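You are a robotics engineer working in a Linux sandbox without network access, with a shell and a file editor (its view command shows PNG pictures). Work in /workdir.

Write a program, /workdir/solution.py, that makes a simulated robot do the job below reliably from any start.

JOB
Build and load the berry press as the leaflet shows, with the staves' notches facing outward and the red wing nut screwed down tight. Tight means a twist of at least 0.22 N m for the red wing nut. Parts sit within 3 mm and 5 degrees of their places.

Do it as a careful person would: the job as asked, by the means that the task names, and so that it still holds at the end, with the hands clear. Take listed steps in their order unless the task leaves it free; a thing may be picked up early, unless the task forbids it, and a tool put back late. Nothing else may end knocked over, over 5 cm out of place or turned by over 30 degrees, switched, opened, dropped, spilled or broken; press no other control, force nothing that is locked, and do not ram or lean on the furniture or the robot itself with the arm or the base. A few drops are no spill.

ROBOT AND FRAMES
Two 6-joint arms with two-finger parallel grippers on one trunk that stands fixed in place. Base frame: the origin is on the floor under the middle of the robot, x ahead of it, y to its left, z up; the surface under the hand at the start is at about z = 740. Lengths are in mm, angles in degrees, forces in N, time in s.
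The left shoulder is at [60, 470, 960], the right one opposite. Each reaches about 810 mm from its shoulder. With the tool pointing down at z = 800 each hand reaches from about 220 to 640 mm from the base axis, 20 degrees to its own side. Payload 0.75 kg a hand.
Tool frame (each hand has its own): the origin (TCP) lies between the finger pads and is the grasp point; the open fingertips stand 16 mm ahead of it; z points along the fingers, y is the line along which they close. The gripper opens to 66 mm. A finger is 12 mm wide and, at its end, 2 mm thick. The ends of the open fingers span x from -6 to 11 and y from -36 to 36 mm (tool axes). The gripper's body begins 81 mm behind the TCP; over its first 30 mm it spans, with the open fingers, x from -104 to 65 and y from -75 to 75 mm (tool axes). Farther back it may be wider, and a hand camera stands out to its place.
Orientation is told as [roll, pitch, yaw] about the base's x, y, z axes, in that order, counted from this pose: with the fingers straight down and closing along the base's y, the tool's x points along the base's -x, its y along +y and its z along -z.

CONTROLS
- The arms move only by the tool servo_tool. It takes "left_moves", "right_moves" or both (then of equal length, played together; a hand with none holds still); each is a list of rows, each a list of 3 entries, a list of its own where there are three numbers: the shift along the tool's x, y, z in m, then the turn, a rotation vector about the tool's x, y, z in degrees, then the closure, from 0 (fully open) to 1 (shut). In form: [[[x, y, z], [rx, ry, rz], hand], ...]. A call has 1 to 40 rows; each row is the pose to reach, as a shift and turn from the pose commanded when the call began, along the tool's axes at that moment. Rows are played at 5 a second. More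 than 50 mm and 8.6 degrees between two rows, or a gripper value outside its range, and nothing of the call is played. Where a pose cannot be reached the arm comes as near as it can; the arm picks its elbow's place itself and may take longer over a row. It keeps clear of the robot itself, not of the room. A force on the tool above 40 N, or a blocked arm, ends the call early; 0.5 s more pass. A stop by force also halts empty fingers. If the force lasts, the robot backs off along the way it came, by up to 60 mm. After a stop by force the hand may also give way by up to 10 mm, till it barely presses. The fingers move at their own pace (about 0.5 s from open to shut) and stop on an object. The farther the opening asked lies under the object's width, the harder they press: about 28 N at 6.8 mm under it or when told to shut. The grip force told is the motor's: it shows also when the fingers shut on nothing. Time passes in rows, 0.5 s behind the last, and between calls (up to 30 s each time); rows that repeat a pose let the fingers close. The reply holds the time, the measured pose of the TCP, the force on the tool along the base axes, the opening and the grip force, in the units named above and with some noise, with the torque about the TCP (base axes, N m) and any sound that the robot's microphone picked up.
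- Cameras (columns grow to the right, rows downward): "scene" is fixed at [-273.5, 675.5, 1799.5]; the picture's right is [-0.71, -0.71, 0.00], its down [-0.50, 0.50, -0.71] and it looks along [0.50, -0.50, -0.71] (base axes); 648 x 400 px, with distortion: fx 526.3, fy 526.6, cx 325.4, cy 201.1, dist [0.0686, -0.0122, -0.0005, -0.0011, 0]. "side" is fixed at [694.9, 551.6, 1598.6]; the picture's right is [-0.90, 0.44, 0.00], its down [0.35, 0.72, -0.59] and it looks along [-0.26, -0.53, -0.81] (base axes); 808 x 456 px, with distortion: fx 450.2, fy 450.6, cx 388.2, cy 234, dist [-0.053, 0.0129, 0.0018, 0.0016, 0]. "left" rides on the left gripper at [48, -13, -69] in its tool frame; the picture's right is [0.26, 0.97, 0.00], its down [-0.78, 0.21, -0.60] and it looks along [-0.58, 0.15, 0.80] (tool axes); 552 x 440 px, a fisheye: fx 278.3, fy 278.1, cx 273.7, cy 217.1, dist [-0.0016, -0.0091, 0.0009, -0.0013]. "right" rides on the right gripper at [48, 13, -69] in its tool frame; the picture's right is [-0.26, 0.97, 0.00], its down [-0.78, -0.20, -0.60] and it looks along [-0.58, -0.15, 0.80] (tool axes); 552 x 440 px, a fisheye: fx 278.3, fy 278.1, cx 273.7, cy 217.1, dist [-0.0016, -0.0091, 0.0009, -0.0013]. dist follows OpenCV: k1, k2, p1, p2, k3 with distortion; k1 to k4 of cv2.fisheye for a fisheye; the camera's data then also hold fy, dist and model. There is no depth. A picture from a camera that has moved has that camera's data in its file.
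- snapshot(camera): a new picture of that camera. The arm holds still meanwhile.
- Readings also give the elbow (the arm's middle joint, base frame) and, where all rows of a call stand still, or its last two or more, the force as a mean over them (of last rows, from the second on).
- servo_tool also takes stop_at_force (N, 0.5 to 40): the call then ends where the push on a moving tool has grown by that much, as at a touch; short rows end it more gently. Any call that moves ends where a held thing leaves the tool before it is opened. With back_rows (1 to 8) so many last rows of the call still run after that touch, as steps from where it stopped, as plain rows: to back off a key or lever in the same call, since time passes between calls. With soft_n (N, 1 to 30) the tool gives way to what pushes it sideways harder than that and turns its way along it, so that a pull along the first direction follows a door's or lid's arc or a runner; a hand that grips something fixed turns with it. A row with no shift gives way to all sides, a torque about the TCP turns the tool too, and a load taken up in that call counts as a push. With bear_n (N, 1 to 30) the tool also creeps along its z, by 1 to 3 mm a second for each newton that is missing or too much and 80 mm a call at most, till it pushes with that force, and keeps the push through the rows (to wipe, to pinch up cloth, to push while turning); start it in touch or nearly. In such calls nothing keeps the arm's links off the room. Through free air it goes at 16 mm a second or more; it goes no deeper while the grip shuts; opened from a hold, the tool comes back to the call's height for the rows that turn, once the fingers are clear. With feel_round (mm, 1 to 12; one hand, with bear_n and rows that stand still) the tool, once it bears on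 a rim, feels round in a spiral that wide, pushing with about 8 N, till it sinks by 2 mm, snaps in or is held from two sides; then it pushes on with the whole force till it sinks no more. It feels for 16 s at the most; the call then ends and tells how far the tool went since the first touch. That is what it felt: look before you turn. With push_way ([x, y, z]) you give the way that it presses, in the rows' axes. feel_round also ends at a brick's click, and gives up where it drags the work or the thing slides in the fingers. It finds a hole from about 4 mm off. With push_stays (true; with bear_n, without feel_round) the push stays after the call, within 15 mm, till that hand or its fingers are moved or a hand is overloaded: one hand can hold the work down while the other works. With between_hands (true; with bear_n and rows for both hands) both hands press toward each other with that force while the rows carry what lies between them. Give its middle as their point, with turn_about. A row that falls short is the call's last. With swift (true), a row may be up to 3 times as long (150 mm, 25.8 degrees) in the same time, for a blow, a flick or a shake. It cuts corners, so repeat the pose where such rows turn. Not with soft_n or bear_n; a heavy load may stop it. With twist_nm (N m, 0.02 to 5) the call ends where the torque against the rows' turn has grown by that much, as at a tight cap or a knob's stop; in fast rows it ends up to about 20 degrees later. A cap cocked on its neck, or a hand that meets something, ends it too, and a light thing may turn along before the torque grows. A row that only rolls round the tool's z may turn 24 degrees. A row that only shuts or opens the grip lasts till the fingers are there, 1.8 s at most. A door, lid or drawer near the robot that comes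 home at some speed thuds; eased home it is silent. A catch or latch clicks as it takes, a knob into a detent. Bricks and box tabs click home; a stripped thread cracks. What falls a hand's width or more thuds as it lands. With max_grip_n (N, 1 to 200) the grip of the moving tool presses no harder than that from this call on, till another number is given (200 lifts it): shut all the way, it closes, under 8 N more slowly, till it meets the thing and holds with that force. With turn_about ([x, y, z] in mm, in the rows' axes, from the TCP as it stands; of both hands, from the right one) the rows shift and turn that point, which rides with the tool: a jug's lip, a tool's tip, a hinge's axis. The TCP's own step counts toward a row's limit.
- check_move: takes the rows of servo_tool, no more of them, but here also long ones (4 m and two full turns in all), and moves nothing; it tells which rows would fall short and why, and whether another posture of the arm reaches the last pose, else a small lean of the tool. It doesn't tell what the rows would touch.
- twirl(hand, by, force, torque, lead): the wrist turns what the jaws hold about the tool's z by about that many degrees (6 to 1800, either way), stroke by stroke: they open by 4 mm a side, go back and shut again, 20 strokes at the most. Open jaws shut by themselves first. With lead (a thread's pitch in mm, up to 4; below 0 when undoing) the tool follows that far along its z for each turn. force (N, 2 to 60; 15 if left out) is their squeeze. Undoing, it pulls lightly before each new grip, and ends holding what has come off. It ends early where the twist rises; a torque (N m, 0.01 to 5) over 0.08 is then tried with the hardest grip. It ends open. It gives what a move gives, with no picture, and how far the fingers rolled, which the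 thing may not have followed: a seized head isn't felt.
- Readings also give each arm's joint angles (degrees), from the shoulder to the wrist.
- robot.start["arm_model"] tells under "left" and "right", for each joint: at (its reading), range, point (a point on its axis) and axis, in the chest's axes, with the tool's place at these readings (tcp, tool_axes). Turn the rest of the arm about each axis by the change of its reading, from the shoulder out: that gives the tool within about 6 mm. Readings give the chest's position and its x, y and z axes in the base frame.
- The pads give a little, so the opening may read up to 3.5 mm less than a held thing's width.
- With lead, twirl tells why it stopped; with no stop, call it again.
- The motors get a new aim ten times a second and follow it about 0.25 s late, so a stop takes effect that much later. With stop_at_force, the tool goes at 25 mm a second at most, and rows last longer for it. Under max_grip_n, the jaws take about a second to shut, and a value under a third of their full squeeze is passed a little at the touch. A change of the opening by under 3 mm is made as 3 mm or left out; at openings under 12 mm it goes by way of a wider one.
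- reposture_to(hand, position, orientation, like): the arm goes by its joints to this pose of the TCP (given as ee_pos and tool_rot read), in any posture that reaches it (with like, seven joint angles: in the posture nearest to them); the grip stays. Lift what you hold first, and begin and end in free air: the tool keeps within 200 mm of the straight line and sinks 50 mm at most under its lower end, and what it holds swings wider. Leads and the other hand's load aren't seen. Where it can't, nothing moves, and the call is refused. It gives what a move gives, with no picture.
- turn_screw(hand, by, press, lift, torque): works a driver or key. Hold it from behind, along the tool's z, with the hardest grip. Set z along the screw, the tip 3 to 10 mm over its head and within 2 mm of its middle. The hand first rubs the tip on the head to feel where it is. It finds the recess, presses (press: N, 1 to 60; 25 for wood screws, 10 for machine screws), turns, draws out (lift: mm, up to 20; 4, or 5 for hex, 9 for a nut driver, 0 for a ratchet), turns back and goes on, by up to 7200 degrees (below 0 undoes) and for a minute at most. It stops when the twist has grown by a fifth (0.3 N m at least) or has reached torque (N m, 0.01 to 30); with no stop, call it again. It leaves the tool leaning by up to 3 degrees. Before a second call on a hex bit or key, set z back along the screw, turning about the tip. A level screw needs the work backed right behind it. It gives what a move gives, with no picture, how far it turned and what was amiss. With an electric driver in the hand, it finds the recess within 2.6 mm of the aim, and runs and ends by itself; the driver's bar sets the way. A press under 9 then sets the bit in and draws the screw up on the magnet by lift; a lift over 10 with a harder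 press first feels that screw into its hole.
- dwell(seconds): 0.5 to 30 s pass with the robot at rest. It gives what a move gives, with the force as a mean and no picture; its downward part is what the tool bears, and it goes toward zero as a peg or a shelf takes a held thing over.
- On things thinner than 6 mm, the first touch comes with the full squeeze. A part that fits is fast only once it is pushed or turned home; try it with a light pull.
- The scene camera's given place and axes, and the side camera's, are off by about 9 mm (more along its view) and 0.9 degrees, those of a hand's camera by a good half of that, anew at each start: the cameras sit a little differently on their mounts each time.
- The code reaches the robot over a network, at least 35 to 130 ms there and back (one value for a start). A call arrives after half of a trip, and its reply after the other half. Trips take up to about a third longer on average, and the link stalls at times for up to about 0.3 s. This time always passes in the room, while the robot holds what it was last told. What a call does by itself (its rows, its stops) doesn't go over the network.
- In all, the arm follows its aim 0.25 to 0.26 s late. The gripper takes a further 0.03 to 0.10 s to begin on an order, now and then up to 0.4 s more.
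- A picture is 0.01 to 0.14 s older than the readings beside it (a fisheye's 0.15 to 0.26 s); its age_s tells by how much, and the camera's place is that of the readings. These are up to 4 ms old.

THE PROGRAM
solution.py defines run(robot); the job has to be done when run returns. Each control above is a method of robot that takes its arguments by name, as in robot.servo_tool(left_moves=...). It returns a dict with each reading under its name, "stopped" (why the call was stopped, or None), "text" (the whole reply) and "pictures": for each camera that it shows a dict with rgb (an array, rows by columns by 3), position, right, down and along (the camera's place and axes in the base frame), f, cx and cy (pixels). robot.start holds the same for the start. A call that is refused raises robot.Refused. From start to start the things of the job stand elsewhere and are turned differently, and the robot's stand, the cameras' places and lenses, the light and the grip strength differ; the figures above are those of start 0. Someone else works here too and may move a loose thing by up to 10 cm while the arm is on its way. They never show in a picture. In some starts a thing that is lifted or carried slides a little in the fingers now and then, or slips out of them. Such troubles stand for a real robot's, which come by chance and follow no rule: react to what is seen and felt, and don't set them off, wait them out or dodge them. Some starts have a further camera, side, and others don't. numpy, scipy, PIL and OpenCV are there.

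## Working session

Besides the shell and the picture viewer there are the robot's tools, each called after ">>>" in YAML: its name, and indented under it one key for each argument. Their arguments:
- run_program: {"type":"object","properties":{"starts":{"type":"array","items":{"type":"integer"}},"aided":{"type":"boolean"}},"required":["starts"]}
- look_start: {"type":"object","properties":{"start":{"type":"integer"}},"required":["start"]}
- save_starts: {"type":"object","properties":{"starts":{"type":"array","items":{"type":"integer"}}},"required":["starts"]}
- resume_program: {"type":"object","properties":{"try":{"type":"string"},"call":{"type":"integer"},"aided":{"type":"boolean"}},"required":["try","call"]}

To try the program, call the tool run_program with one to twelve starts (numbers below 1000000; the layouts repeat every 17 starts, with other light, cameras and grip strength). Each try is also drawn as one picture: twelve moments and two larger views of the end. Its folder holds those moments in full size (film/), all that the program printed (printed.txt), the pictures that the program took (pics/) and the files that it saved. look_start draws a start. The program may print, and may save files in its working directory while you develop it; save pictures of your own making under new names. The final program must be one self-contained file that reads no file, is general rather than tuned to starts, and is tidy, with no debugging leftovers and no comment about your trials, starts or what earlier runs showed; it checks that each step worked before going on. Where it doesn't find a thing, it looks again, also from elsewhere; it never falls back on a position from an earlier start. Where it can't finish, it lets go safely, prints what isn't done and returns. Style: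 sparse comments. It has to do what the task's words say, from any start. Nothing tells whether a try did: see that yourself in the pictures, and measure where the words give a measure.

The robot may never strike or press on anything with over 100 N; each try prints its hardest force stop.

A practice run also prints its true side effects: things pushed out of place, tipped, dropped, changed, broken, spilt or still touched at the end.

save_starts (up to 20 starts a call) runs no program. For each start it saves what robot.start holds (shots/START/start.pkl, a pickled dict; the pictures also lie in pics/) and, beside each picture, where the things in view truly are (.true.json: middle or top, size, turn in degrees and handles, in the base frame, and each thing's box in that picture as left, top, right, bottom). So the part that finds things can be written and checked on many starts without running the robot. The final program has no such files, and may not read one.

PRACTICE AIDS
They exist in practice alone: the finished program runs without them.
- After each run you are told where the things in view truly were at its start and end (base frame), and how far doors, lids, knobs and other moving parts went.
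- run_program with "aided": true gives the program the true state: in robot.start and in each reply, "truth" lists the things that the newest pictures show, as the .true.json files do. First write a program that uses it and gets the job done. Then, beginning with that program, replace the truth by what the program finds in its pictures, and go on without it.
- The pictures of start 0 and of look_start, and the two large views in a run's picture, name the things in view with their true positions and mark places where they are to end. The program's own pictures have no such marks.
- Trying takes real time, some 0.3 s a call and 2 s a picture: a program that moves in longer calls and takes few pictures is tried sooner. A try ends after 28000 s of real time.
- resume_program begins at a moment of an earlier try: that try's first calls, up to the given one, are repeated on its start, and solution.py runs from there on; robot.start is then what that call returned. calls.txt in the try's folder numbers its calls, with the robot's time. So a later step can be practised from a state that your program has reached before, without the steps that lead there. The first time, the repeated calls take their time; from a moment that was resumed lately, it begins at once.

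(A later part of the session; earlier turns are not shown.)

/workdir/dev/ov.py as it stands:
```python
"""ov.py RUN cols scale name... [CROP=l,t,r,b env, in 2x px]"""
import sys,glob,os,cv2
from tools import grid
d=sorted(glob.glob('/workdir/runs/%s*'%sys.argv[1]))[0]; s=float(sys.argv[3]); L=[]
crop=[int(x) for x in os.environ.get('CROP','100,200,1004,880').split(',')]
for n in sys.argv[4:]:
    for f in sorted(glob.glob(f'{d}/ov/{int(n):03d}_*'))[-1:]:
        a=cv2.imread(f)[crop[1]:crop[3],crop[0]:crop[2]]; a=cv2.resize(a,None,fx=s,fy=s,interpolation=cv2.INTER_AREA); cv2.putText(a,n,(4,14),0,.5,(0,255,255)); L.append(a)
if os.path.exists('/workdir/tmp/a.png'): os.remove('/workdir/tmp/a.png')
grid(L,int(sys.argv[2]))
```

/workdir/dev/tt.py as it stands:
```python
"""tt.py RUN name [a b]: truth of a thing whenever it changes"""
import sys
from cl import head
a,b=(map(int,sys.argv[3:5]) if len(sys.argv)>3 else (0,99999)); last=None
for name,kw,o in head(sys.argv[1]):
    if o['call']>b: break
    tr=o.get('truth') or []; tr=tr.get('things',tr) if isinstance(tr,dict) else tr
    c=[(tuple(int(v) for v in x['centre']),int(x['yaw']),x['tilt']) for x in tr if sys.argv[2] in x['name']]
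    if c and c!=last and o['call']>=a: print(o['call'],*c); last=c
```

```bash
cd /workdir; for n in 45 47; do echo == $n; W=140 ./lg 025_start$n 'move|seated|mate|gate|sunk|grip 0|SNAG|RECOVER|MARK|STOP|SHORT|fine' | sed -n '/MARK hoop/,$p' | cut -d' ' -f1,3- | head -34; done
```

```text
== 45
[461 MARK hoop real 834
[461 move right 23 lean 12 [333.9 -378.9 740] [311 40 740] False
[472 grip 0.51 [-0.5 0.1 0.3 1 -1.6 0]
[474 sunk to -2 [-0.4 -1.3 -1.5 -0.1 0.2 0] [-1.9 -5.7 10.5]
[475 sunk to -2 [-1 -2.1 -1.5 -0.3 0.4 -0.1] [-2.6 -5.5 12]
[479 move left 34 lean 12 [311 40 740] [447.9 127.7 852] True
[483 move left 45 lean 12 [301.5 48 740] [447.9 127.7 852] True
[493 grip 0.52 [-0.1 0.5 -0.6 -0.8 -1 0]
[496 grip 0.46 [-0.2 0.3 1 -0.2 -1.1 0.3]
[496 gate [-0.6 -0.1 -1.7 -0.3 1 0.1]
[497 sunk to 29 [-2.4 1.5 -30.2 -0.1 1.3 -0.2] [2.5 -0.9 3.2]
[498 grip 0.43 [0.2 0.1 -0.1 0 0.5 0.3]
[499 sunk to 24 [-1.7 0.9 -23.7 -0.2 1.2 -0.4] [2.4 -1.4 3]
[500 grip 0.44 [0.2 0.2 0.4 0 0.2 0.2]
[501 sunk to 18 [-1.9 1.2 -18.9 -0.1 1.3 -0.2] [1 -1.2 3.9]
[502 grip 0.41 [0.2 0.2 -0.2 -0.1 0.3 0.2]
[504 grip 0.44 [0.1 0 0 0.1 0.5 -0.3]
[504 gate [0 -0.2 0.4 0.1 -0.4 0.1]
[505 sunk to 0.50 [-0.7 -0.2 -2.7 0.2 -0.2 0.3] [-9.7 7.4 4.6]
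[510 seated half board score 0.74 [1 1.5 0 0 -1] 
[510 move right 127 lean 35 [316.1 -259.6 740] [393.1 123 852] True
[521 grip 0.51 [-0.1 -0.9 2.1 -2.2 0.4 -1.3]
[526 grip 0.53 [-0.1 0 0.6 0.5 -1 -0.5]
[526 gate [1 0.9 -1.9 -0.8 -0.2 0.5]
[531 grip 0.55 [-0.1 0 -0.2 0 0.1 0.5]
[531 gate [2.6 0.5 -3.3 -0.9 0.4 -1.1]
[539 grip 0.51 [0.3 0 -0.5 0.5 -0.5 0.1]
[539 gate [0.8 1.3 -3.3 -0.3 -0.5 0.1]
[540 sunk to 29 [-1.8 -0.8 -39.8 -1.7 0.4 0] [-4.7 -9.9 9.4]
[540 SNAGGED (2.604754312919752, 1.9953510962743273)
[543 grip 0.56 [0.5 0.2 -0.2 -0.3 1 -0.8]
[547 grip 0.53 [-0.5 -0.1 0.6 0.7 -0.6 0.7]
[547 gate [0.7 0.6 -4 -1.5 -0.4 -0.5]
[548 sunk to 29 [-1.6 -1.2 -40.2 -2.5 0.2 -0.4] [-3.3 -7.1 8.8]
== 47
[423 MARK hoop real 816
[423 move right 96 lean 40 [553.8 -351.3 740] [429.8 129.4 852] True
[433 grip 0.52 [1 0 1.4 -1 1 1]
[441 grip 0.57 [-0.3 0.6 0.2 -0.5 1.4 -1.1]
[441 gate [0.8 0.3 -3.6 1.5 -1 0.9]
[442 sunk to 29 [-0.2 0.4 -28.9 1.2 -0.7 1] [3.7 5.5 2.5]
[443 grip 0.58 [-1.7 0.6 1.1 1.1 -1.8 -0.9]
[444 sunk to 24 [0.1 0 -26.3 1.2 -0.9 1] [-2.3 -4.9 3.8]
[445 grip 0.52 [0.2 0.2 -0.6 -0.2 0 -1.4]
[446 sunk to 18 [0.4 -0.1 -18.7 1.1 -0.8 1] [-2.7 -3 2.1]
[447 grip 0.37 [-2.4 0.2 0 0.8 -2 0.2]
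[447 SNAGGED (3.629661190162133, 2.75501596204149)
[450 grip 0.58 [2.1 0.2 0 -0.4 2.4 -0.2]
[456 grip 0.59 [0 0.1 -0.1 -0.2 0.6 -0.5]
[456 gate [0.6 1.1 -1.4 1.2 0.3 0.5]
[461 grip 0.56 [-0.1 0.1 0 0 0.1 -0.3]
[461 gate [0.4 0.2 -2.6 0.2 -0.3 0.4]
[462 sunk to 29 [1.4 1.3 -25.9 0.3 -0.4 0.4] [3.2 6.4 2.8]
[463 grip 0.29 [2.9 -0.5 1.7 0 5.6 -0.3]
[463 SNAGGED (4.671271491884771, 8.123733570472474)
[466 grip 0.56 [-2.1 0.1 -2.4 -0.2 -5.7 1]
[472 grip 0.58 [-0.4 0.2 0.2 -0.1 1.4 -0.5]
[472 gate [-0.6 1.2 -0.6 0.8 -1.2 0.4]
[480 grip 0.55 [0 0.2 0 -0.2 0.4 -0.5]
[480 gate [0 1.3 5.8 0.7 -0.6 0.6]
[487 grip 0.56 [0 0.2 -0.2 -0.3 2.2 -0.7]
[487 gate [-1.1 1.3 0.1 1.6 -1.4 0.7]
[488 sunk to 29 [-1.3 0.7 -31.1 1.4 -1.4 1] [-5.5 -10.4 2.5]
[489 grip 0.55 [0 0 0 0.1 2.5 0.5]
[490 sunk to 24 [-0.7 0.6 -23.4 1.4 -1.5 1] [-5.7 -10 1.4]
[491 grip 0.32 [1.8 -0.5 -0.3 0.2 2.1 -1.8]
[491 SNAGGED (4.6880818946744975, 11.645073711635481)
[494 grip 0.55 [-1.3 0 -0.2 0 -1.7 2.6]
[498 grip 0.55 [-0.2 0.2 0.2 -0.3 0 -0.7]
```

```bash
cd /workdir/dev; CROP=200,200,904,860 python3 ov.py 025_start47 4 0.45 441 447 463 491; cp ../tmp/a.png ../tmp/b.png; CROP=200,200,904,860 python3 ov.py 025_start45 4 0.45 521 539 547 504; python3 -c "
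import cv2,numpy as np
cv2.imwrite('/workdir/tmp/a.png',np.vstack([cv2.imread('/workdir/tmp/b.png'),cv2.imread('/workdir/tmp/a.png')]))"; python3 cl.py 025_start45 536 541; python3 tt.py 025_start45 'half board' 520 550
```

```text
536 844 r servo 2 rows to 0 0 -0 | -0 0 0 | 1.00  -> 384.3 131.2 924.4 | 12 -33 53 F -8 -13 -1 T 0.25 -0.20 -0.04 w 14.6 33.4 
537 845 r servo 2 rows to -1 0 -0 | -0 -0 -0 | 1.00  -> 384.3 131.4 924.5 | 12 -33 53 F -11 -18 -2 T 0.20 -0.21 -0.05 w 14.6 32.6 
538 846 r servo 2 rows to -0 0 0 | -0 -0 -0 | 1.00  -> 384.3 131.5 924.5 | 12 -33 53 F -11 -17 -2 T 0.19 -0.19 -0.03 w 14.6 32.7 
539 snap right
540 849 r servo 7 rows to 15 -4 17 | 0 1 0 | 1.00  -> 386.8 132.6 924.0 | 12 -35 52 F -5 -10 9 T 0.22 -0.22 -0.02 w 14.6 33.3 
541 851 r servo 9 rows to -28 4 -33 | -0 -4 -0 | 1.00  -> 386.9 133.4 929.5 | 12 -35 53 F 11 19 1 T -0.26 0.05 0.04 w 14.6 32.7 
520 ((371, 132, 917), 93, 2)
522 ((378, 138, 905), 94, 0)
523 ((379, 139, 905), 94, 1)
524 ((380, 138, 905), 94, 0)
525 ((379, 138, 905), 94, 0)
527 ((379, 138, 905), 95, 0)
528 ((379, 138, 906), 95, 0)
529 ((381, 139, 905), 95, 0)
530 ((379, 139, 905), 95, 0)
532 ((383, 140, 905), 94, 0)
533 ((383, 141, 905), 94, 0)
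534 ((383, 141, 905), 94, 1)
536 ((382, 139, 905), 94, 1)
540 ((384, 141, 905), 94, 1)
541 ((384, 141, 910), 94, 2)
542 ((367, 140, 913), 95, 2)
544 ((383, 138, 905), 95, 2)
546 ((382, 139, 905), 95, 2)
548 ((384, 140, 905), 95, 2)
549 ((384, 140, 906), 95, 2)
550 ((368, 139, 911), 95, 3)
```

View /workdir/tmp/a.png

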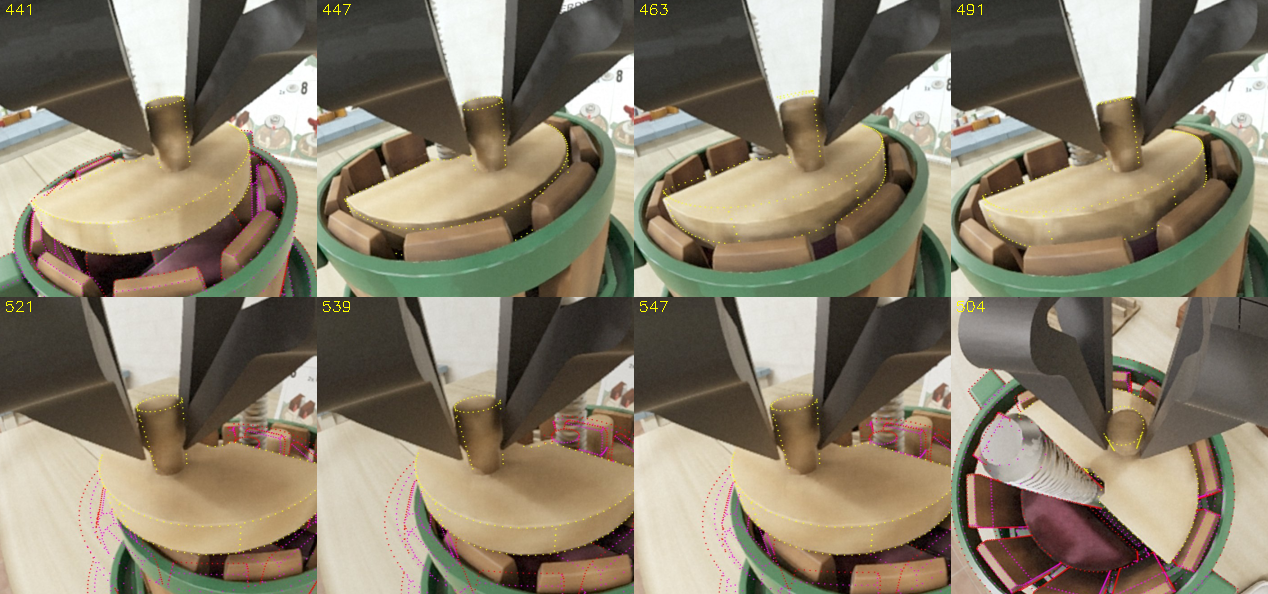

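```bash
cd /workdir; ls; wc -l src/*.py
```

```text
build.py
dev
lg
pics
runs
shots
solution.py
src
start0
tmp
   91 src/10_geom.py
   37 src/15_kin.py
  137 src/18_shape.py
   41 src/20_shapes.py
   27 src/22_base.py
   73 src/24_parts.py
   48 src/30_view.py
   28 src/32_colours.py
  160 src/35_fit.py
  131 src/37_find.py
   44 src/38_calib.py
  186 src/40_arm.py
  160 src/45_plan.py
  246 src/50_bench.py
  132 src/55_planner.py
  228 src/60_hands.py
  207 src/70_job.py
 1976 total
```

```bash
cd /workdir; cat src/50_bench.py src/55_planner.py
```

```text
# ---------------------------------------------------------------- the bench

class Seat:
    """A place on the press: its pose on the base and the depth to which it holds a part.

    The part comes from `aside` to the `mouth` and goes down by `stages`; in a `narrow` seat it is watched at each.
    It slides home by itself from the height `fall`. Where the seat doesn't guide it, `play` is how far off it may end.
    """

    def __init__(self, kind, at, depth, stages, aside=(0, 0), mouth=(0, 0), narrow=False, fall=0.0, play=None):
        self.kind, self.at, self.depth, self.stages = kind, at, depth, stages
        self.aside, self.mouth, self.narrow, self.fall, self.play = pose(*aside), pose(*mouth), narrow, fall, play

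    def error(self, T):
        """How far a part at this pose on the base is from its place, along and about the seat's axes."""
        T = inv(self.at) @ T
        spin = wrap(yaw_of(T), self.kind.period) * (self.kind not in (PLATE, NUT))
        return np.r_[apply(T, self.kind.middle) - self.kind.middle, lean_of(T), spin]

    def rejects(self, T):
        d = self.error(T)
        return bool(d[2] > 4 or (abs(d[4]) > 3.3 and self.kind is not STAVE) or (self.play and norm(d[:2]) > self.play))


LOAD, THREAD = FLOOR + 62, 195.0
SEATS = {
    BAG: [Seat(BAG, pose(yaw=a) @ pose(y=29.5, z=FLOOR), 17.5, [7.5], (0, 12), play=2.2) for a in (0, 180)],
    STAVE: [Seat(STAVE, pose(yaw=a) @ pose(y=62.7, z=FLOOR), 17.5, [7.5], (0, 8)) for a in range(0, 360, 36)],
    HOOP: [Seat(HOOP, pose(z=FLOOR + 77.6), 18, [8], fall=7, play=1.7)],
    BOARD: [Seat(BOARD, pose(yaw=a) @ pose(y=27.5, z=LOAD), 33, [29, 24, 18], (0, 12), (0, -2.7), narrow=True, play=2.2)
            for a in (0, 180)],
    BLOCK: [Seat(BLOCK, pose(yaw=a) @ pose(x=24, z=LOAD + 13.7), 27, [17, 6], (10, 0), (2, 0), play=2.2) for a in (0, 180)],
    PLATE: [Seat(PLATE, pose(z=LOAD + 49.7), SPINDLE_TOP - LOAD - 49.7, [49, 43, 30], narrow=True)],
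    NUT: [Seat(NUT, pose(z=THREAD), SPINDLE_TOP - THREAD, [11], fall=3)],
}
SWEEPS = ([(-5, 250, -5), (25, 250, -5), (55, 270, -5), (55, 470, 8), (25, 470, 8), (-5, 470, 8)],
          [(-20, 380, 0), (10, 360, 0), (40, 360, 0), (70, 400, 0), (40, 520, 15), (10, 520, 15), (10, 210, -15), (40, 210, -15)])
ARM_DOUBT = (4, 4, 3, 0.6, 0.6, 0.6)
PLAY = {BAG: (2.5, 1, 2.5, 1.5, 4, 5), HOOP: (2.5, 0.7, 2.5, 4, 5, 2.5)}


class Unfinished(Exception):
    pass


class Bench:
    """What is known of the table, and the ways to look at it and to move over it."""

    def __init__(self, robot):
        self.arms = {side: Arm(robot, side) for side in SHOULDER}
        self.base = self.front = self.busy = None
        self.things, self.fixtures, self.walls = [], [], np.zeros((0, 3))

    def of(self, kind):
        return [thing for thing in self.things if thing.kind is kind]

    def relief(self, *without):
        press = apply(self.base, np.vstack([BASE.skin(1.5), SPINDLE.skin(1.5), SPOUT.skin(1.5)]))
        loose = [thing.points() for thing in self.things + self.fixtures if thing not in without]
        return Relief(np.vstack([press, self.walls + 330 * EZ] + loose))

    @staticmethod
    def outlook(side, angle, radius, tilt, z=1030):
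        angle *= -np.sign(SHOULDER[side][1])
        return pose(*(SHOULDER[side] + polar(angle, radius))[:2], z, angle) @ turn(EY * -tilt) @ DOWN

    def cloud(self, arm):
        """Points of the hand and its load in the tool's frame, and the lowest of them."""
        if arm.held:
            shape = arm.held.kind.shape
            return np.vstack([hand_cloud(arm.side, round(arm.width)), apply(arm.grip, shape.skin(4))]), arm.grip[:3, 3]
        return hand_cloud(arm.side, round(arm.width)), np.array([4.0, 0, 16])

    def travel(self, arm, goal):
        if self.busy not in (None, arm):
            self.park(self.busy)
        self.busy = arm
        if not arm.synced:
            arm.sync()
        path = route(arm.side, arm.tool, goal, *self.cloud(arm), self.relief(arm.held), 780 if arm.held else 825)
        arm.sag = SAG
        arm.follow(path, CARRY if arm.held else FAST)
        drift, arm.offset = arm.offset - arm.bias, arm.bias
        log('arrived', change(goal, forward(arm.side, arm.q + arm.offset + drift)))  #D

    def park(self, arm):
        self.busy = None
        goal = self.outlook(arm.side, -10, 260, 0, 1060)
        if self.base is None:
            arm.follow([joints(arm.side, goal)], FAST, 0)
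        else:
            self.travel(arm, goal)
        self.busy = None

    def sweep(self, arm, outlooks):
        shots = []
        for place in outlooks:
            goal = self.outlook(arm.side, *place)
            if self.base is None:
                arm.follow([joints(arm.side, goal)], FAST)
            else:
                self.travel(arm, goal)
            shots.append((arm.picture(), arm.q))
        self.park(arm)
        return shots

    def survey(self):
        """Looks the table over, tunes cameras and arms on the base, and notes where the parts are."""
        for arm in self.arms.values():
            arm.sync()
            self.park(arm)
        shots = {arm: [] for arm in self.arms.values()}
        for outlooks in SWEEPS:
            for arm in shots:
                shots[arm] += self.sweep(arm, outlooks)
                arm.tune_camera(shots[arm])
            base, offsets = calibrate([arm.view(*shot) for arm in shots for shot in shots[arm]])
            if base is None:
                continue
            self.base, self.things, self.fixtures = base, [], []
            for arm in shots:
                arm.offset = arm.bias = offsets[arm.side]
            views = [arm.view(*shot) for arm in shots for shot in shots[arm]]
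            self.front, self.walls = table_front(views), walls(views)
            log('base', offset(base), offsets, 'front', self.front)  #D
            if min([self.gather(views, kind) for kind in (HOOP, STAVE, BAG, NUT, PLATE, BLOCK, BOARD)]) > 0.3:
                break
        if self.base is None:
            raise Unfinished('the press base was not found')

    def overlooks(self, p):
        """Arms and tool poses from which a point of the table and its surroundings can be seen."""
        side = min(SHOULDER, key=lambda side: norm(p - SHOULDER[side]))
        reach, inward = (p - SHOULDER[side])[:2], -np.sign(SHOULDER[side][1])
        for aslant, short in ((0, 70), (14, 150), (-14, 150), (0, 0)):
            radius = np.clip(norm(reach) - short, 210, 470)
            tilt = np.clip((norm(reach) - short - radius) / 6, -15, 20)
            yield self.arms[side], self.outlook(side, np.clip(inward * heading(reach) + aslant, -30, 70), radius, tilt)

    def find(self, thing):
        """Looks for a part that isn't where it was thought to be: first near that place, then all over the table."""
        kind, p, views = thing.kind, thing.T[:3, 3], []
        log('LOST', kind.name, p)  #D
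        self.things.remove(thing)
        ghost = Thing(kind, thing.T)
        tours = [[place] for place in self.overlooks(p)]
        tours += [[(arm, self.outlook(side, *place)) for place in sweep] for sweep in SWEEPS for side, arm in self.arms.items()]
        for tour in tours:
            self.fixtures.append(ghost)
            for arm, goal in tour:
                self.travel(arm, goal)
                views.append(arm.view())
            self.fixtures.remove(ghost)
            if self.gather(views[-len(tour):], kind, 0.2 if tour is tours[-1] else 0.3):
                self.things[-1].failures = thing.failures
                return
        raise Unfinished('the ' + kind.name + ' was not found again')

    def check_base(self, arm):
        view, bodies = self.look(arm, press=True, reach=20)
        arm.adopt(view)
        return bodies['press'].score > 0.5

    def place_base(self, arm):
        """Measures where the base has been shifted to, and takes along what is seated on it; False if it isn't seen."""
        pic, steady, fits = arm.picture(), (1, 1, 3, 0.5, 0.5, 0.3), []
        found = sight_base(arm.view(pic), steady, yaw_of(self.base))
        for spin in span(18, 9):
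            view, body = arm.view(pic), Body(PRESS, (found[1] if found else self.base) @ pose(yaw=spin), (8, 8, 0, 0, 0, 3))
            fit(view, [body], steady, 24)
            fits.append((view, body))
        view, body = max(fits, key=lambda f: f[1].score)
        log('place base %.2f' % body.score, bool(found), change(self.base, body.T))  #D
        show(view, {'press': body})  #D
        if body.score < 0.63 - 0.02 * sum(bool(t.seat) for t in self.things):
            return False
        for thing in self.things:
            thing.T = body.T @ inv(self.base) @ thing.T if thing.seat else thing.T
        self.base = body.T
        arm.adopt(view)
        return True

    def find_base(self):
        for arm, goal in self.overlooks(self.base[:3, 3]):
            self.travel(arm, goal)
            if self.place_base(arm):
                return
        raise Unfinished('the press base was not found again')

    def vacant(self, kind, body):
        """Whether a body that was seen can be a further part, going by the ones that are known."""
        p, eye = apply(body.T, kind.middle), body.view.camera[:3, 3]
        if any(np.linalg.norm((t.points() - p)[:, :2], axis=1).min() < 8 for t in self.things):
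            return False
        known = [(t.kind.shape, t.T, 1) for t in self.things]
        explained = covered(eye, eye + 3 * (apply(body.T @ kind.parts[0][1], kind.shape.skin(6)) - eye), known).mean()
        return explained < 0.5 and norm((p - self.base[:3, 3])[:2]) > 80 and p[0] > self.front - 50

    def gather(self, views, kind, least=0.2):
        """Adds the missing parts of a kind that the views show; returns the least merit among them."""
        merits = [1.0]
        for group, fixture, shifts in ((STAVE_ROWS, RACK, span(88, 44)), (BAG_PAIR, TRAY, [0])):
            best = group.shape is kind.shape and not self.of(kind) and spot_group(views, group, shifts)
            if best and best.merit > least:
                facing = best.T @ pose(yaw=180 * (best.T[0, 1] > 0))
                self.things += [Thing(kind, facing @ at) for _, at in group.parts]
                self.fixtures.append(Thing(fixture, best.T))
                merits.append(best.merit)
                log('group', group.name, offset(best.T), best.merit)  #D
        if len(self.of(kind)) < len(SEATS[kind]):
            for body in sorted((body for view in views for body in spot(view, kind)), key=lambda b: -b.merit):
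                if len(self.of(kind)) < len(SEATS[kind]) and body.merit > least and self.vacant(kind, body):
                    self.things.append(Thing(kind, body.T))
                    merits.append(body.merit)
                    log('found', kind.name, offset(body.T), body.merit)  #D
        return min(merits) * (len(self.of(kind)) == len(SEATS[kind]))

    @staticmethod
    def feel_grip(arm, view):
        """Measures how the part sits in the fingers."""
        play = PLAY.get(arm.held.kind, (2.5, 0.7, 2.5, 1.5, 5, 2.5))
        droop, twist = (span(2 * s, 2) if s > 3 else [0] for s in play[3::2])
        body = Body(arm.held.kind.parts, arm.grip, play, held=True, pivot=arm.grasp.pads)
        swing(view, body, [span(6, 2), [0], span(6, 2), droop, span(12, 1.5), twist])
        fit(view, [body], reach=6)
        log('grip %.2f' % body.score, body.d)  #D
        arm.grip = body.T
        return Body(body.parts, body.T, held=True)

    def look(self, arm, doubts=None, press=False, reach=14, view=None):
        """Fits the held part, the press and the doubted things to a picture; returns the view and the bodies."""
        view, doubts = view or arm.view(), doubts or {}
        near = {'oak': 'tan' if press or arm.held else 'glossy oak', 'berry': 'pale berry', 'walnut': 'pale walnut'}
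        view.masks.update({colour: view.mask(shade) for colour, shade in near.items()})
        bodies = {'press': Body(PRESS, self.base, seen=press)}
        for thing in self.things:
            if thing is arm.held:
                bodies[thing] = self.feel_grip(arm, view)
            elif norm(thing.T[:3, 3] - view.camera[:3, 3]) < 330 or thing in doubts:
                middle = pose(*apply(thing.T, thing.kind.middle), yaw_of(thing.T))
                bodies[thing] = Body(thing.kind.parts, thing.T, doubts.get(thing, 0), pivot=middle, seen=thing in doubts)
        fit(view, list(bodies.values()), ARM_DOUBT, reach)
        show(view, bodies)  #D
        return view, bodies


# ---------------------------------------------------------------- choosing moves

def clearance(seat):
    """How far a part has to rise to be free."""
    return seat.depth + 5 if seat else 20


class Planner(Bench):
    @staticmethod
    def holds(kind, T, relief, rise, how=station):
        """Cost and pose for each arm and grasp that can hold a part there."""
        found = {(side, grasp): how(side, kind, T, grasp, relief, rise) for side in SHOULDER for grasp in GRASPS[kind]}
        return {key: value for key, value in found.items() if value[0] < np.inf}

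    def takes(self, thing):
        """The ways to take a part from where it is."""
        relief = self.relief(thing)
        found = self.holds(thing.kind, thing.T, relief, clearance(thing.seat))
        if thing.kind is BLOCK and not thing.seat and min([cost for cost, _ in found.values()], default=np.inf) > 4:
            askew = self.holds(BLOCK, thing.T, relief, clearance(None), skewed)
            found = {key: value for key, value in askew.items() if key[1].width < 30} | found
        return found

    def spots(self, kind, relief, order):
        """Free poses on the table, in the order of a cost of their places."""
        places = [np.array([x, y, TABLE]) for x in np.arange(max(self.front + kind.radius - 10, 245), 640, 20) for y in range(-600, 601, 20)]
        cloud = kind.shape.skin(4) * [1, 1, 0]
        for p in sorted(places, key=order)[:500]:
            for yaw in range(0, kind.period, 45):
                if relief.room(apply(pose(*p, yaw), cloud)) >= 12:
                    yield pose(*p, yaw)

    def halts(self, thing, seat, relief):
        """Where a part may be put down to be taken up anew: the pose, and the seat if it is one."""
        for other in SEATS[thing.kind]:
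            if other is not seat and all(t.seat is not other for t in self.things):
                yield self.base @ other.at, other
        for T in self.spots(thing.kind, relief, lambda p: max(norm((p - s)[:2]) for s in SHOULDER.values())):
            yield T, None

    def plan(self, things, seat):
        """The next move toward filling a seat: thing, arm, grasp, the thing's pose, its goal and the seat there."""
        kind, picks, options = seat.kind, {thing: self.takes(thing) for thing in things}, []
        if kind is STAVE:
            awkward = [t for t in things if picks[t] and min(cost + key[1].cost * 9 for key, (cost, _) in picks[t].items()) > 9]
            things = [t for t in things if t.seat] or awkward or things
        relief = self.relief(*things[:len(things) == 1], *[t for t in things if t.seat is seat])
        if kind is HOOP:
            relief = self.relief(*things, *self.of(STAVE))
        ends = self.holds(kind, self.base @ seat.at, relief, clearance(seat), partial(station, period=15) if kind is NUT else station)

        def pair(thing, places, then, there):
            for key in picks[thing].keys() & places.keys():
                cost = picks[thing][key][0] + places[key][0] + key[1].cost + then + 2 * thing.failures[key]
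                options.append((cost, thing, self.arms[key[0]], key[1], picks[thing][key][1], places[key][1], there))
        for thing in things:
            pair(thing, ends, 0, seat)
        if ends and min([o[0] for o in options], default=99) > 11:
            thing = min(things, key=lambda t: min([cost for cost, _ in picks[t].values()], default=np.inf))
            first, last = (sorted(d, key=lambda key: d[key][0] + key[1].cost)[:14] for d in (picks[thing], ends))
            relief, enough = self.relief(thing), len(options) + 100
            for T, there in self.halts(thing, seat, relief) if first else ():
                rise = clearance(there)
                onward = min(station(side, kind, T, grasp, relief, rise)[0] + ends[side, grasp][0] + grasp.cost for side, grasp in last)
                if onward < np.inf:
                    places = {key: station(key[0], kind, T, key[1], relief, rise) for key in (picks[thing] if there else first)}
                    extra = (7 if there.play else 3) if there else 20 if kind is STAVE else 3
                    pair(thing, {key: place for key, place in places.items() if place[0] < np.inf}, onward + extra, there)
                if len(options) > enough:
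                    break
        best = min(options, key=lambda o: o[0], default=[np.inf])
        log('plan', kind.name, SEATS[kind].index(seat), 'cost %.1f' % best[0], len(ends), [len(p) for p in picks.values()])  #D
        return best[1:] if best[0] < np.inf else None

    @staticmethod
    def awkwardness(p):
        """About how many extra moves the job takes with the base at this point."""
        left, right = (norm((p - SHOULDER[side])[:2]) for side in ('left', 'right'))
        ring = np.array([p + polar(a, 62) for a in range(0, 360, 18)])
        far = [np.linalg.norm((ring - SHOULDER[side])[:, :2], axis=1) > 564 for side in ('left', 'right')]
        if min(left, right) > 530 or (far[0] & far[1]).any():
            return 100 + min(left, right) / 100
        return far[0].sum() * 0.6 + np.clip((right - 570) / 16, 0, 7)

    def better_place(self):
        """A pull on the base that pays, if any: the arm, the shift, and the parts that lie in the way."""
        here = self.base[:3, 3]
        movable = [t for t in self.things if t.kind not in (STAVE, BAG)]
        fixed = np.vstack([t.points()[::5] for t in self.things + self.fixtures if t not in movable] + [self.walls])
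        trees = [cKDTree(P[:, :2]) for P in [fixed] + [t.points()[::5] for t in movable]]
        feet = np.vstack([BASE.skin(4), SPOUT.skin(4)]) @ self.base[:3, :3].T
        feet = feet[np.linalg.norm(feet[:, :2], axis=1) > 100][::4, :2]

        def room(p):
            return np.array([min(tree.query(feet + p[:2])[0].min(), tree.query(p[:2])[0] - 98) for tree in trees])
        needed, best = np.minimum(room(here) - 1, 12), (self.awkwardness(here), None, None, [])
        for side, aslant, length in product(SHOULDER, span(24, 6), range(20, 200, 10)):
            shift = polar(heading(SHOULDER[side] - here) + aslant, length)
            goal = here + shift
            cost = max(self.awkwardness(goal + polar(a, 7)) for a in (-45, 45)) + 1 + length / 120 + (aslant / 14) ** 2
            if cost >= best[0] or goal[0] < min(self.front + 100, here[0]) or room(goal)[0] < 18:
                continue
            blocked = (room(goal) < 18) | (np.array([room(p) for p in np.linspace(here, goal, 10)]) < needed).any(0)
            cost += 2.5 * blocked.sum()
            if not blocked[0] and cost < best[0] and self.rim_grasp(side, shift) is not None:
                best = cost, side, shift, [t for t, b in zip(movable, blocked[1:]) if b]
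        return best[1:]

    def clearing(self, thing, shift):
        """A move that takes a part out of the way of the base."""
        kind, relief = thing.kind, self.relief(thing)
        picks = self.takes(thing)
        first = sorted(picks, key=lambda key: picks[key][0] + key[1].cost)[:10]
        track = np.linspace(self.base[:3, 3], self.base[:3, 3] + shift, 10)
        home = SHOULDER[min(SHOULDER, key=lambda side: norm(thing.T[:3, 3] - SHOULDER[side]))]

        def order(p):
            close = np.linalg.norm(track - p, axis=1).min() < 145 + kind.radius
            return norm(p - thing.T[:3, 3]) + 3 * max(0, abs(norm((p - home)[:2]) - 430) - 110) + 1e4 * close
        for T in self.spots(kind, relief, order):
            for side, grasp in first:
                cost, goal = station(side, kind, T, grasp, relief, clearance(None))
                if cost < 3.5:
                    return thing, self.arms[side], grasp, picks[side, grasp][1], goal, None
        return None

    def rim_grasp(self, side, shift):
        """A tool pose on the base's rim from which an arm can draw it that way."""
        poses = [pose(*self.base[:3, 3], heading(shift)) @ Grasp((94.2, 0, 59.5), yaw, 0, 5).T for yaw in (90, 270)]
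        return next((T for T in poses if reachable(side, T) and reachable(side, shifted(T, 1.3 * shift))), None)
```

```bash
cd /workdir; cat src/60_hands.py
```

```text
# ---------------------------------------------------------------- handling

GENTLE = (7, 3)
NUDGE = 3.0


class Snagged(Exception):
    """The held part can't go on into its seat as it is."""


class Handler(Planner):
    rack_known = False

    def roomy(self, arm, T):
        return self.relief().room(apply(T, hand_cloud(arm.side, OPEN))) >= 7.5

    def pick(self, thing, arm, grasp, T, rise):
        """Looks at a part from just behind the grasp and takes it; False if it isn't as expected."""
        kind, twist = thing.kind, inv(thing.T) @ T
        hover = T @ grasp.T @ pose(z=-BACK)
        opening = OPEN if abs(wrap(yaw_of(twist), kind.period)) > 1 else grasp.opening
        wide = OPEN if self.roomy(arm, hover) else opening
        if abs(arm.width - wide) > 4:
            arm.open(wide)
        self.travel(arm, hover)
        if not self.sight(arm, thing) or max(gap(T, thing.T @ twist)) > 12:
            thing.failures[arm.side, grasp] += 0.5
            return False
        if thing.amiss and thing.seat.play and not thing.seat.rejects(inv(self.base) @ thing.T):
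            log('fine after all', kind.name, thing.seat.error(inv(self.base) @ thing.T), true_error(self, thing))  #D
            thing.amiss = False
            return False
        goal = thing.T @ twist @ grasp.entry
        near = goal @ pose(z=-28)
        arm.closure = 1 - opening / OPEN
        arm.follow(arm.line(goal @ pose(z=-38)) + arm.line(near, goal @ pose(z=-38)))
        arm.settle(near, within=1.2)
        arm.move(goal, GENTLE)
        arm.settle(goal, within=1.8)
        arm.close(200)
        log('gripped', arm.width, grasp.width, arm.squeeze, change(goal, arm.tool))  #D
        if kind is STAVE and 12 < arm.width < 15:
            arm.open(17)
            arm.move(shifted(arm.tool, 5 * EZ), GENTLE)
            arm.close(200)
            log('gripped again', arm.width, change(goal, arm.tool))  #D
        if not -4.5 < arm.width - grasp.width < 3.5:
            thing.failures[arm.side, grasp] += 1
            self.release(arm, opening)
            return False
        arm.held, arm.grasp, arm.grip, arm.girth = thing, grasp, inv(grasp.T), arm.width
        thing.seat, thing.amiss = None, False
        arm.move(shifted(arm.tool, rise * EZ), GENTLE, rest=0)
        return True

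    def sight(self, arm, thing):
        """Measures a part's pose from near by; False if it isn't there."""
        kind = thing.kind
        mates = [t for t in self.of(kind) if norm(t.T[:3, 3] - thing.T[:3, 3]) < 110 and bool(t.seat) == bool(thing.seat)]
        doubt = (1.5, 1.5, 0.5, 1, 1, 3) if thing.seat else (1.5, 1.5, 0, 1, 1, 2) if kind is STAVE else (6, 6, 0, 0, 0, 6)
        view, bodies = self.look(arm, {t: doubt for t in mates}, bool(thing.seat), 26)
        if kind is STAVE and not self.rack_known:
            self.rack_known = True
            self.flip_staves()
            flipped = self.look(arm, {t: doubt for t in mates}, False, 26, arm.view(view.pic))[1]
            log('rack', [round(sum(b[t].score for t in mates), 1) for b in (bodies, flipped)])  #D
            if sum(flipped[t].score - bodies[t].score for t in mates) > 0:
                return False
            self.flip_staves()
        good = merit(view, bodies[thing])
        log('sight', kind.name, 'score %.2f merit %.2f' % (bodies[thing].score, good), bodies[thing].d, change(arm.tool, view.tool))  #D
        if bodies[thing].score < 0.35 or (good < 0.08 and not thing.seat):
            if not thing.seat:
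                self.find(thing)
            return False
        arm.adopt(view)
        thing.T = bodies[thing].T
        return True

    def flip_staves(self):
        for thing in self.of(STAVE):
            thing.T = thing.T @ pose(yaw=180)

    def aim(self, arm, goal, seat, reach=6):
        """Looks at the held part and its seat; returns the tool pose that puts the one in the other."""
        doubts = {t: (0.7, 0.7, 0.5, 0.7, 0.7, 1) for t in self.things if t.seat and seat and seat.kind not in (BAG, STAVE)}
        view, bodies = self.look(arm, doubts, bool(seat), reach)
        log('aim', 'press %.2f' % bodies['press'].score, change(arm.tool, view.tool), view.spread)  #D
        if seat and seat.kind in (BAG, STAVE) and bodies['press'].score < 0.22:
            self.find_base()
            raise Snagged
        if seat and arm.askew:
            raise Snagged
        if seat:
            arm.adopt(view)
            arm.bias = 0.8 * arm.bias + 0.2 * arm.offset
        return goal @ inv(arm.grip)

    def align(self, arm, goal, seat, height):
        """Steadies the held part that high over its goal, by eye; returns the tool pose at the goal."""
        for _ in range(3):
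            T = goal @ inv(arm.grip)
            arm.settle(lean_to_reach(arm.side, shifted(T, height * EZ), arm.grip[:3, 3]), arm.grip[:3, 3], 0.7 if seat else 3)
            if not seat:
                break
            T = self.aim(arm, goal, seat)
            d = arm.miss(shifted(T, height * EZ), arm.grip[:3, 3])
            log('gate', d)  #D
            if norm(d[:2]) < 1.1 and norm(d[3:]) < 2.2:
                break
        return T

    def present(self, arm, goal, seat, stray):
        """Brings the held part to rest just over the mouth of its seat; returns the tool pose under it at the goal's level."""
        depth, start = 2, goal
        if seat:
            frame = self.base @ seat.at
            depth, start, goal = seat.depth, *(frame @ shift @ inv(frame) @ goal for shift in (seat.aside, seat.mouth @ pose(*stray)))
        self.travel(arm, lean_to_reach(arm.side, shifted(start @ inv(arm.grip), (depth + 16) * EZ), arm.grip[:3, 3]))
        T = self.aim(arm, goal, seat, 16)
        over, gate = (lean_to_reach(arm.side, shifted(T, (depth + h) * EZ), arm.grip[:3, 3]) for h in (14, 4))
        arm.follow(arm.line(over) + arm.line(gate, over), GENTLE)
        return self.align(arm, goal, seat, depth + 4)

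    @staticmethod
    def sink(arm, T, height):
        """Lowers the held part straight down to that height over its goal; returns the height it has reached."""
        arm.move(shifted(arm.tool, (arm.miss(T, arm.grip[:3, 3])[2] + height) * EZ), CREEP, rest=1)
        log('sunk to', height, arm.miss(T, arm.grip[:3, 3]), arm.force)  #D
        return -arm.miss(T, arm.grip[:3, 3])[2]

    def lower(self, arm, goal, seat, stray):
        """Takes the held part down to its goal."""
        if seat and seat.play and max(gap(arm.tool @ arm.grip, goal)) < 12:
            return self.bed(arm, goal, seat, NUDGE)
        T, fall = self.present(arm, goal, seat, stray), seat.fall if seat else 0
        grip = arm.grip
        for height in seat.stages if seat else ():
            if self.sink(arm, T, height) > height + 7:
                raise Snagged
            if seat.narrow:
                self.look(arm)
                if gap(grip, arm.grip)[1] > 3.5:
                    raise Snagged
        if seat and seat.play and not fall:
            self.bed(arm, goal, seat, min(seat.stages) - 1)
        elif not any(self.sink(arm, T, fall - 2) < fall + limit for limit in (1.5, 4.5)):
            raise Snagged

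    def bed(self, arm, goal, seat, height):
        """The last millimetres into a seat that doesn't guide the part."""
        T = self.align(arm, goal, seat, height)
        height = self.sink(arm, T, 0.5)
        if height > 4.5:
            raise Snagged
        arm.settle(shifted(T, height * EZ), arm.grip[:3, 3], 0.8)

    def put(self, arm, goal, seat, stray=(0, 0)):
        """Sets the held part down; where it hangs, backs off and returns False."""
        thing = arm.held
        try:
            self.lower(arm, goal, seat, stray)
        except Snagged:
            log('SNAGGED', gap(inv(arm.grasp.T), arm.grip))  #D
            arm.sag, low = SAG, apply(arm.tool @ arm.grip, thing.kind.shape.skin(4))[:, 2].min()
            arm.move(shifted(arm.tool, max(0, goal[2, 3] + clearance(seat) + 5 - low) * EZ), GENTLE)
            return False
        thing.T, thing.seat = goal, seat
        self.release(arm, min(arm.width + 6, arm.grasp.opening + 2) if thing.kind is BAG else arm.grasp.opening + 2)
        if seat:
            self.inspect(arm, thing)
        return True

    def set_aside(self, arm):
        """Puts the held part on a free spot of the table."""
        kind, relief, home = arm.held.kind, self.relief(arm.held), SHOULDER[arm.side]
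        grasp = copy(arm.grasp)
        grasp.T = inv(arm.grip)
        for T in self.spots(kind, relief, lambda p: norm(p - arm.tool[:3, 3]) + 3 * abs(norm((p - home)[:2]) - 430)):
            cost, goal = station(arm.side, kind, T, grasp, relief, clearance(None))
            if cost < 4 + (gap(grasp.T, arm.grasp.T)[1] / 20) ** 2:
                return self.put(arm, goal, None)
        return False

    def release(self, arm, opening):
        arm.ease()
        arm.open(opening)
        hover = arm.tool @ pose(z=-BACK)
        arm.move(hover, (10, 3), rest=0)
        if self.roomy(arm, hover):
            arm.open()

    def inspect(self, arm, thing):
        """Measures how a part and its mate sit in their seats, and marks those that have to be set again."""
        pic = arm.picture()
        view, bodies = self.look(arm, {thing: (2, 2, 3, 3, 3, 3)}, True, 12, arm.view(pic))
        error = thing.seat.error(inv(self.base) @ bodies[thing].T)
        log('PLACED', thing.kind.name, 'score %.2f' % bodies[thing].score, error)  #D
        mates = [thing]
        if thing.seat.play and error[2] < 4:
            mates = [t for t in self.of(thing.kind) if t.seat]
            for t in mates:
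                t.T = pose(*t.T[:2, 3], TABLE + t.seat.at[2, 3], yaw_of(t.T))
            view, bodies = self.look(arm, {t: (2, 2, 0, 0, 0, 3) for t in mates}, True, 12, arm.view(pic))
        arm.adopt(view)
        for t in mates:
            if t is thing or bodies[t].score > 0.55:
                t.T = bodies[t].T
                t.amiss = t.seat.rejects(inv(self.base) @ t.T)
            log('seated' if t is thing else 'mate', t.kind.name, 'score %.2f' % bodies[t].score, t.seat.error(inv(self.base) @ t.T), 'AMISS' * t.amiss, true_error(self, t))  #D

    def recover(self, arm):
        """After a move that was cut short: lifts the hand clear, and finds the part again if it has fallen."""
        thing = arm.held
        dropped = thing and arm.width < arm.girth / 2
        log('RECOVER', thing and thing.kind.name, 'held' * bool(arm.held), 'dropped' * bool(dropped), arm.tool[:3, 3], arm.width)  #D
        arm.sync()
        if dropped:
            thing.T, arm.held = pose(*(arm.tool @ arm.grip)[:2, 3], thing.kind.level, yaw_of(arm.tool @ arm.grip)), None
        elif not arm.held:
            arm.open(max(arm.width, 14))
        arm.move(lean_to_reach(arm.side, shifted(arm.tool, 30 * EZ), np.zeros(3)), GENTLE)
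        if dropped:
            arm.move(lean_to_reach(arm.side, shifted(arm.tool, 40 * EZ), np.zeros(3)))
            arm.open()
            self.find(thing)
```

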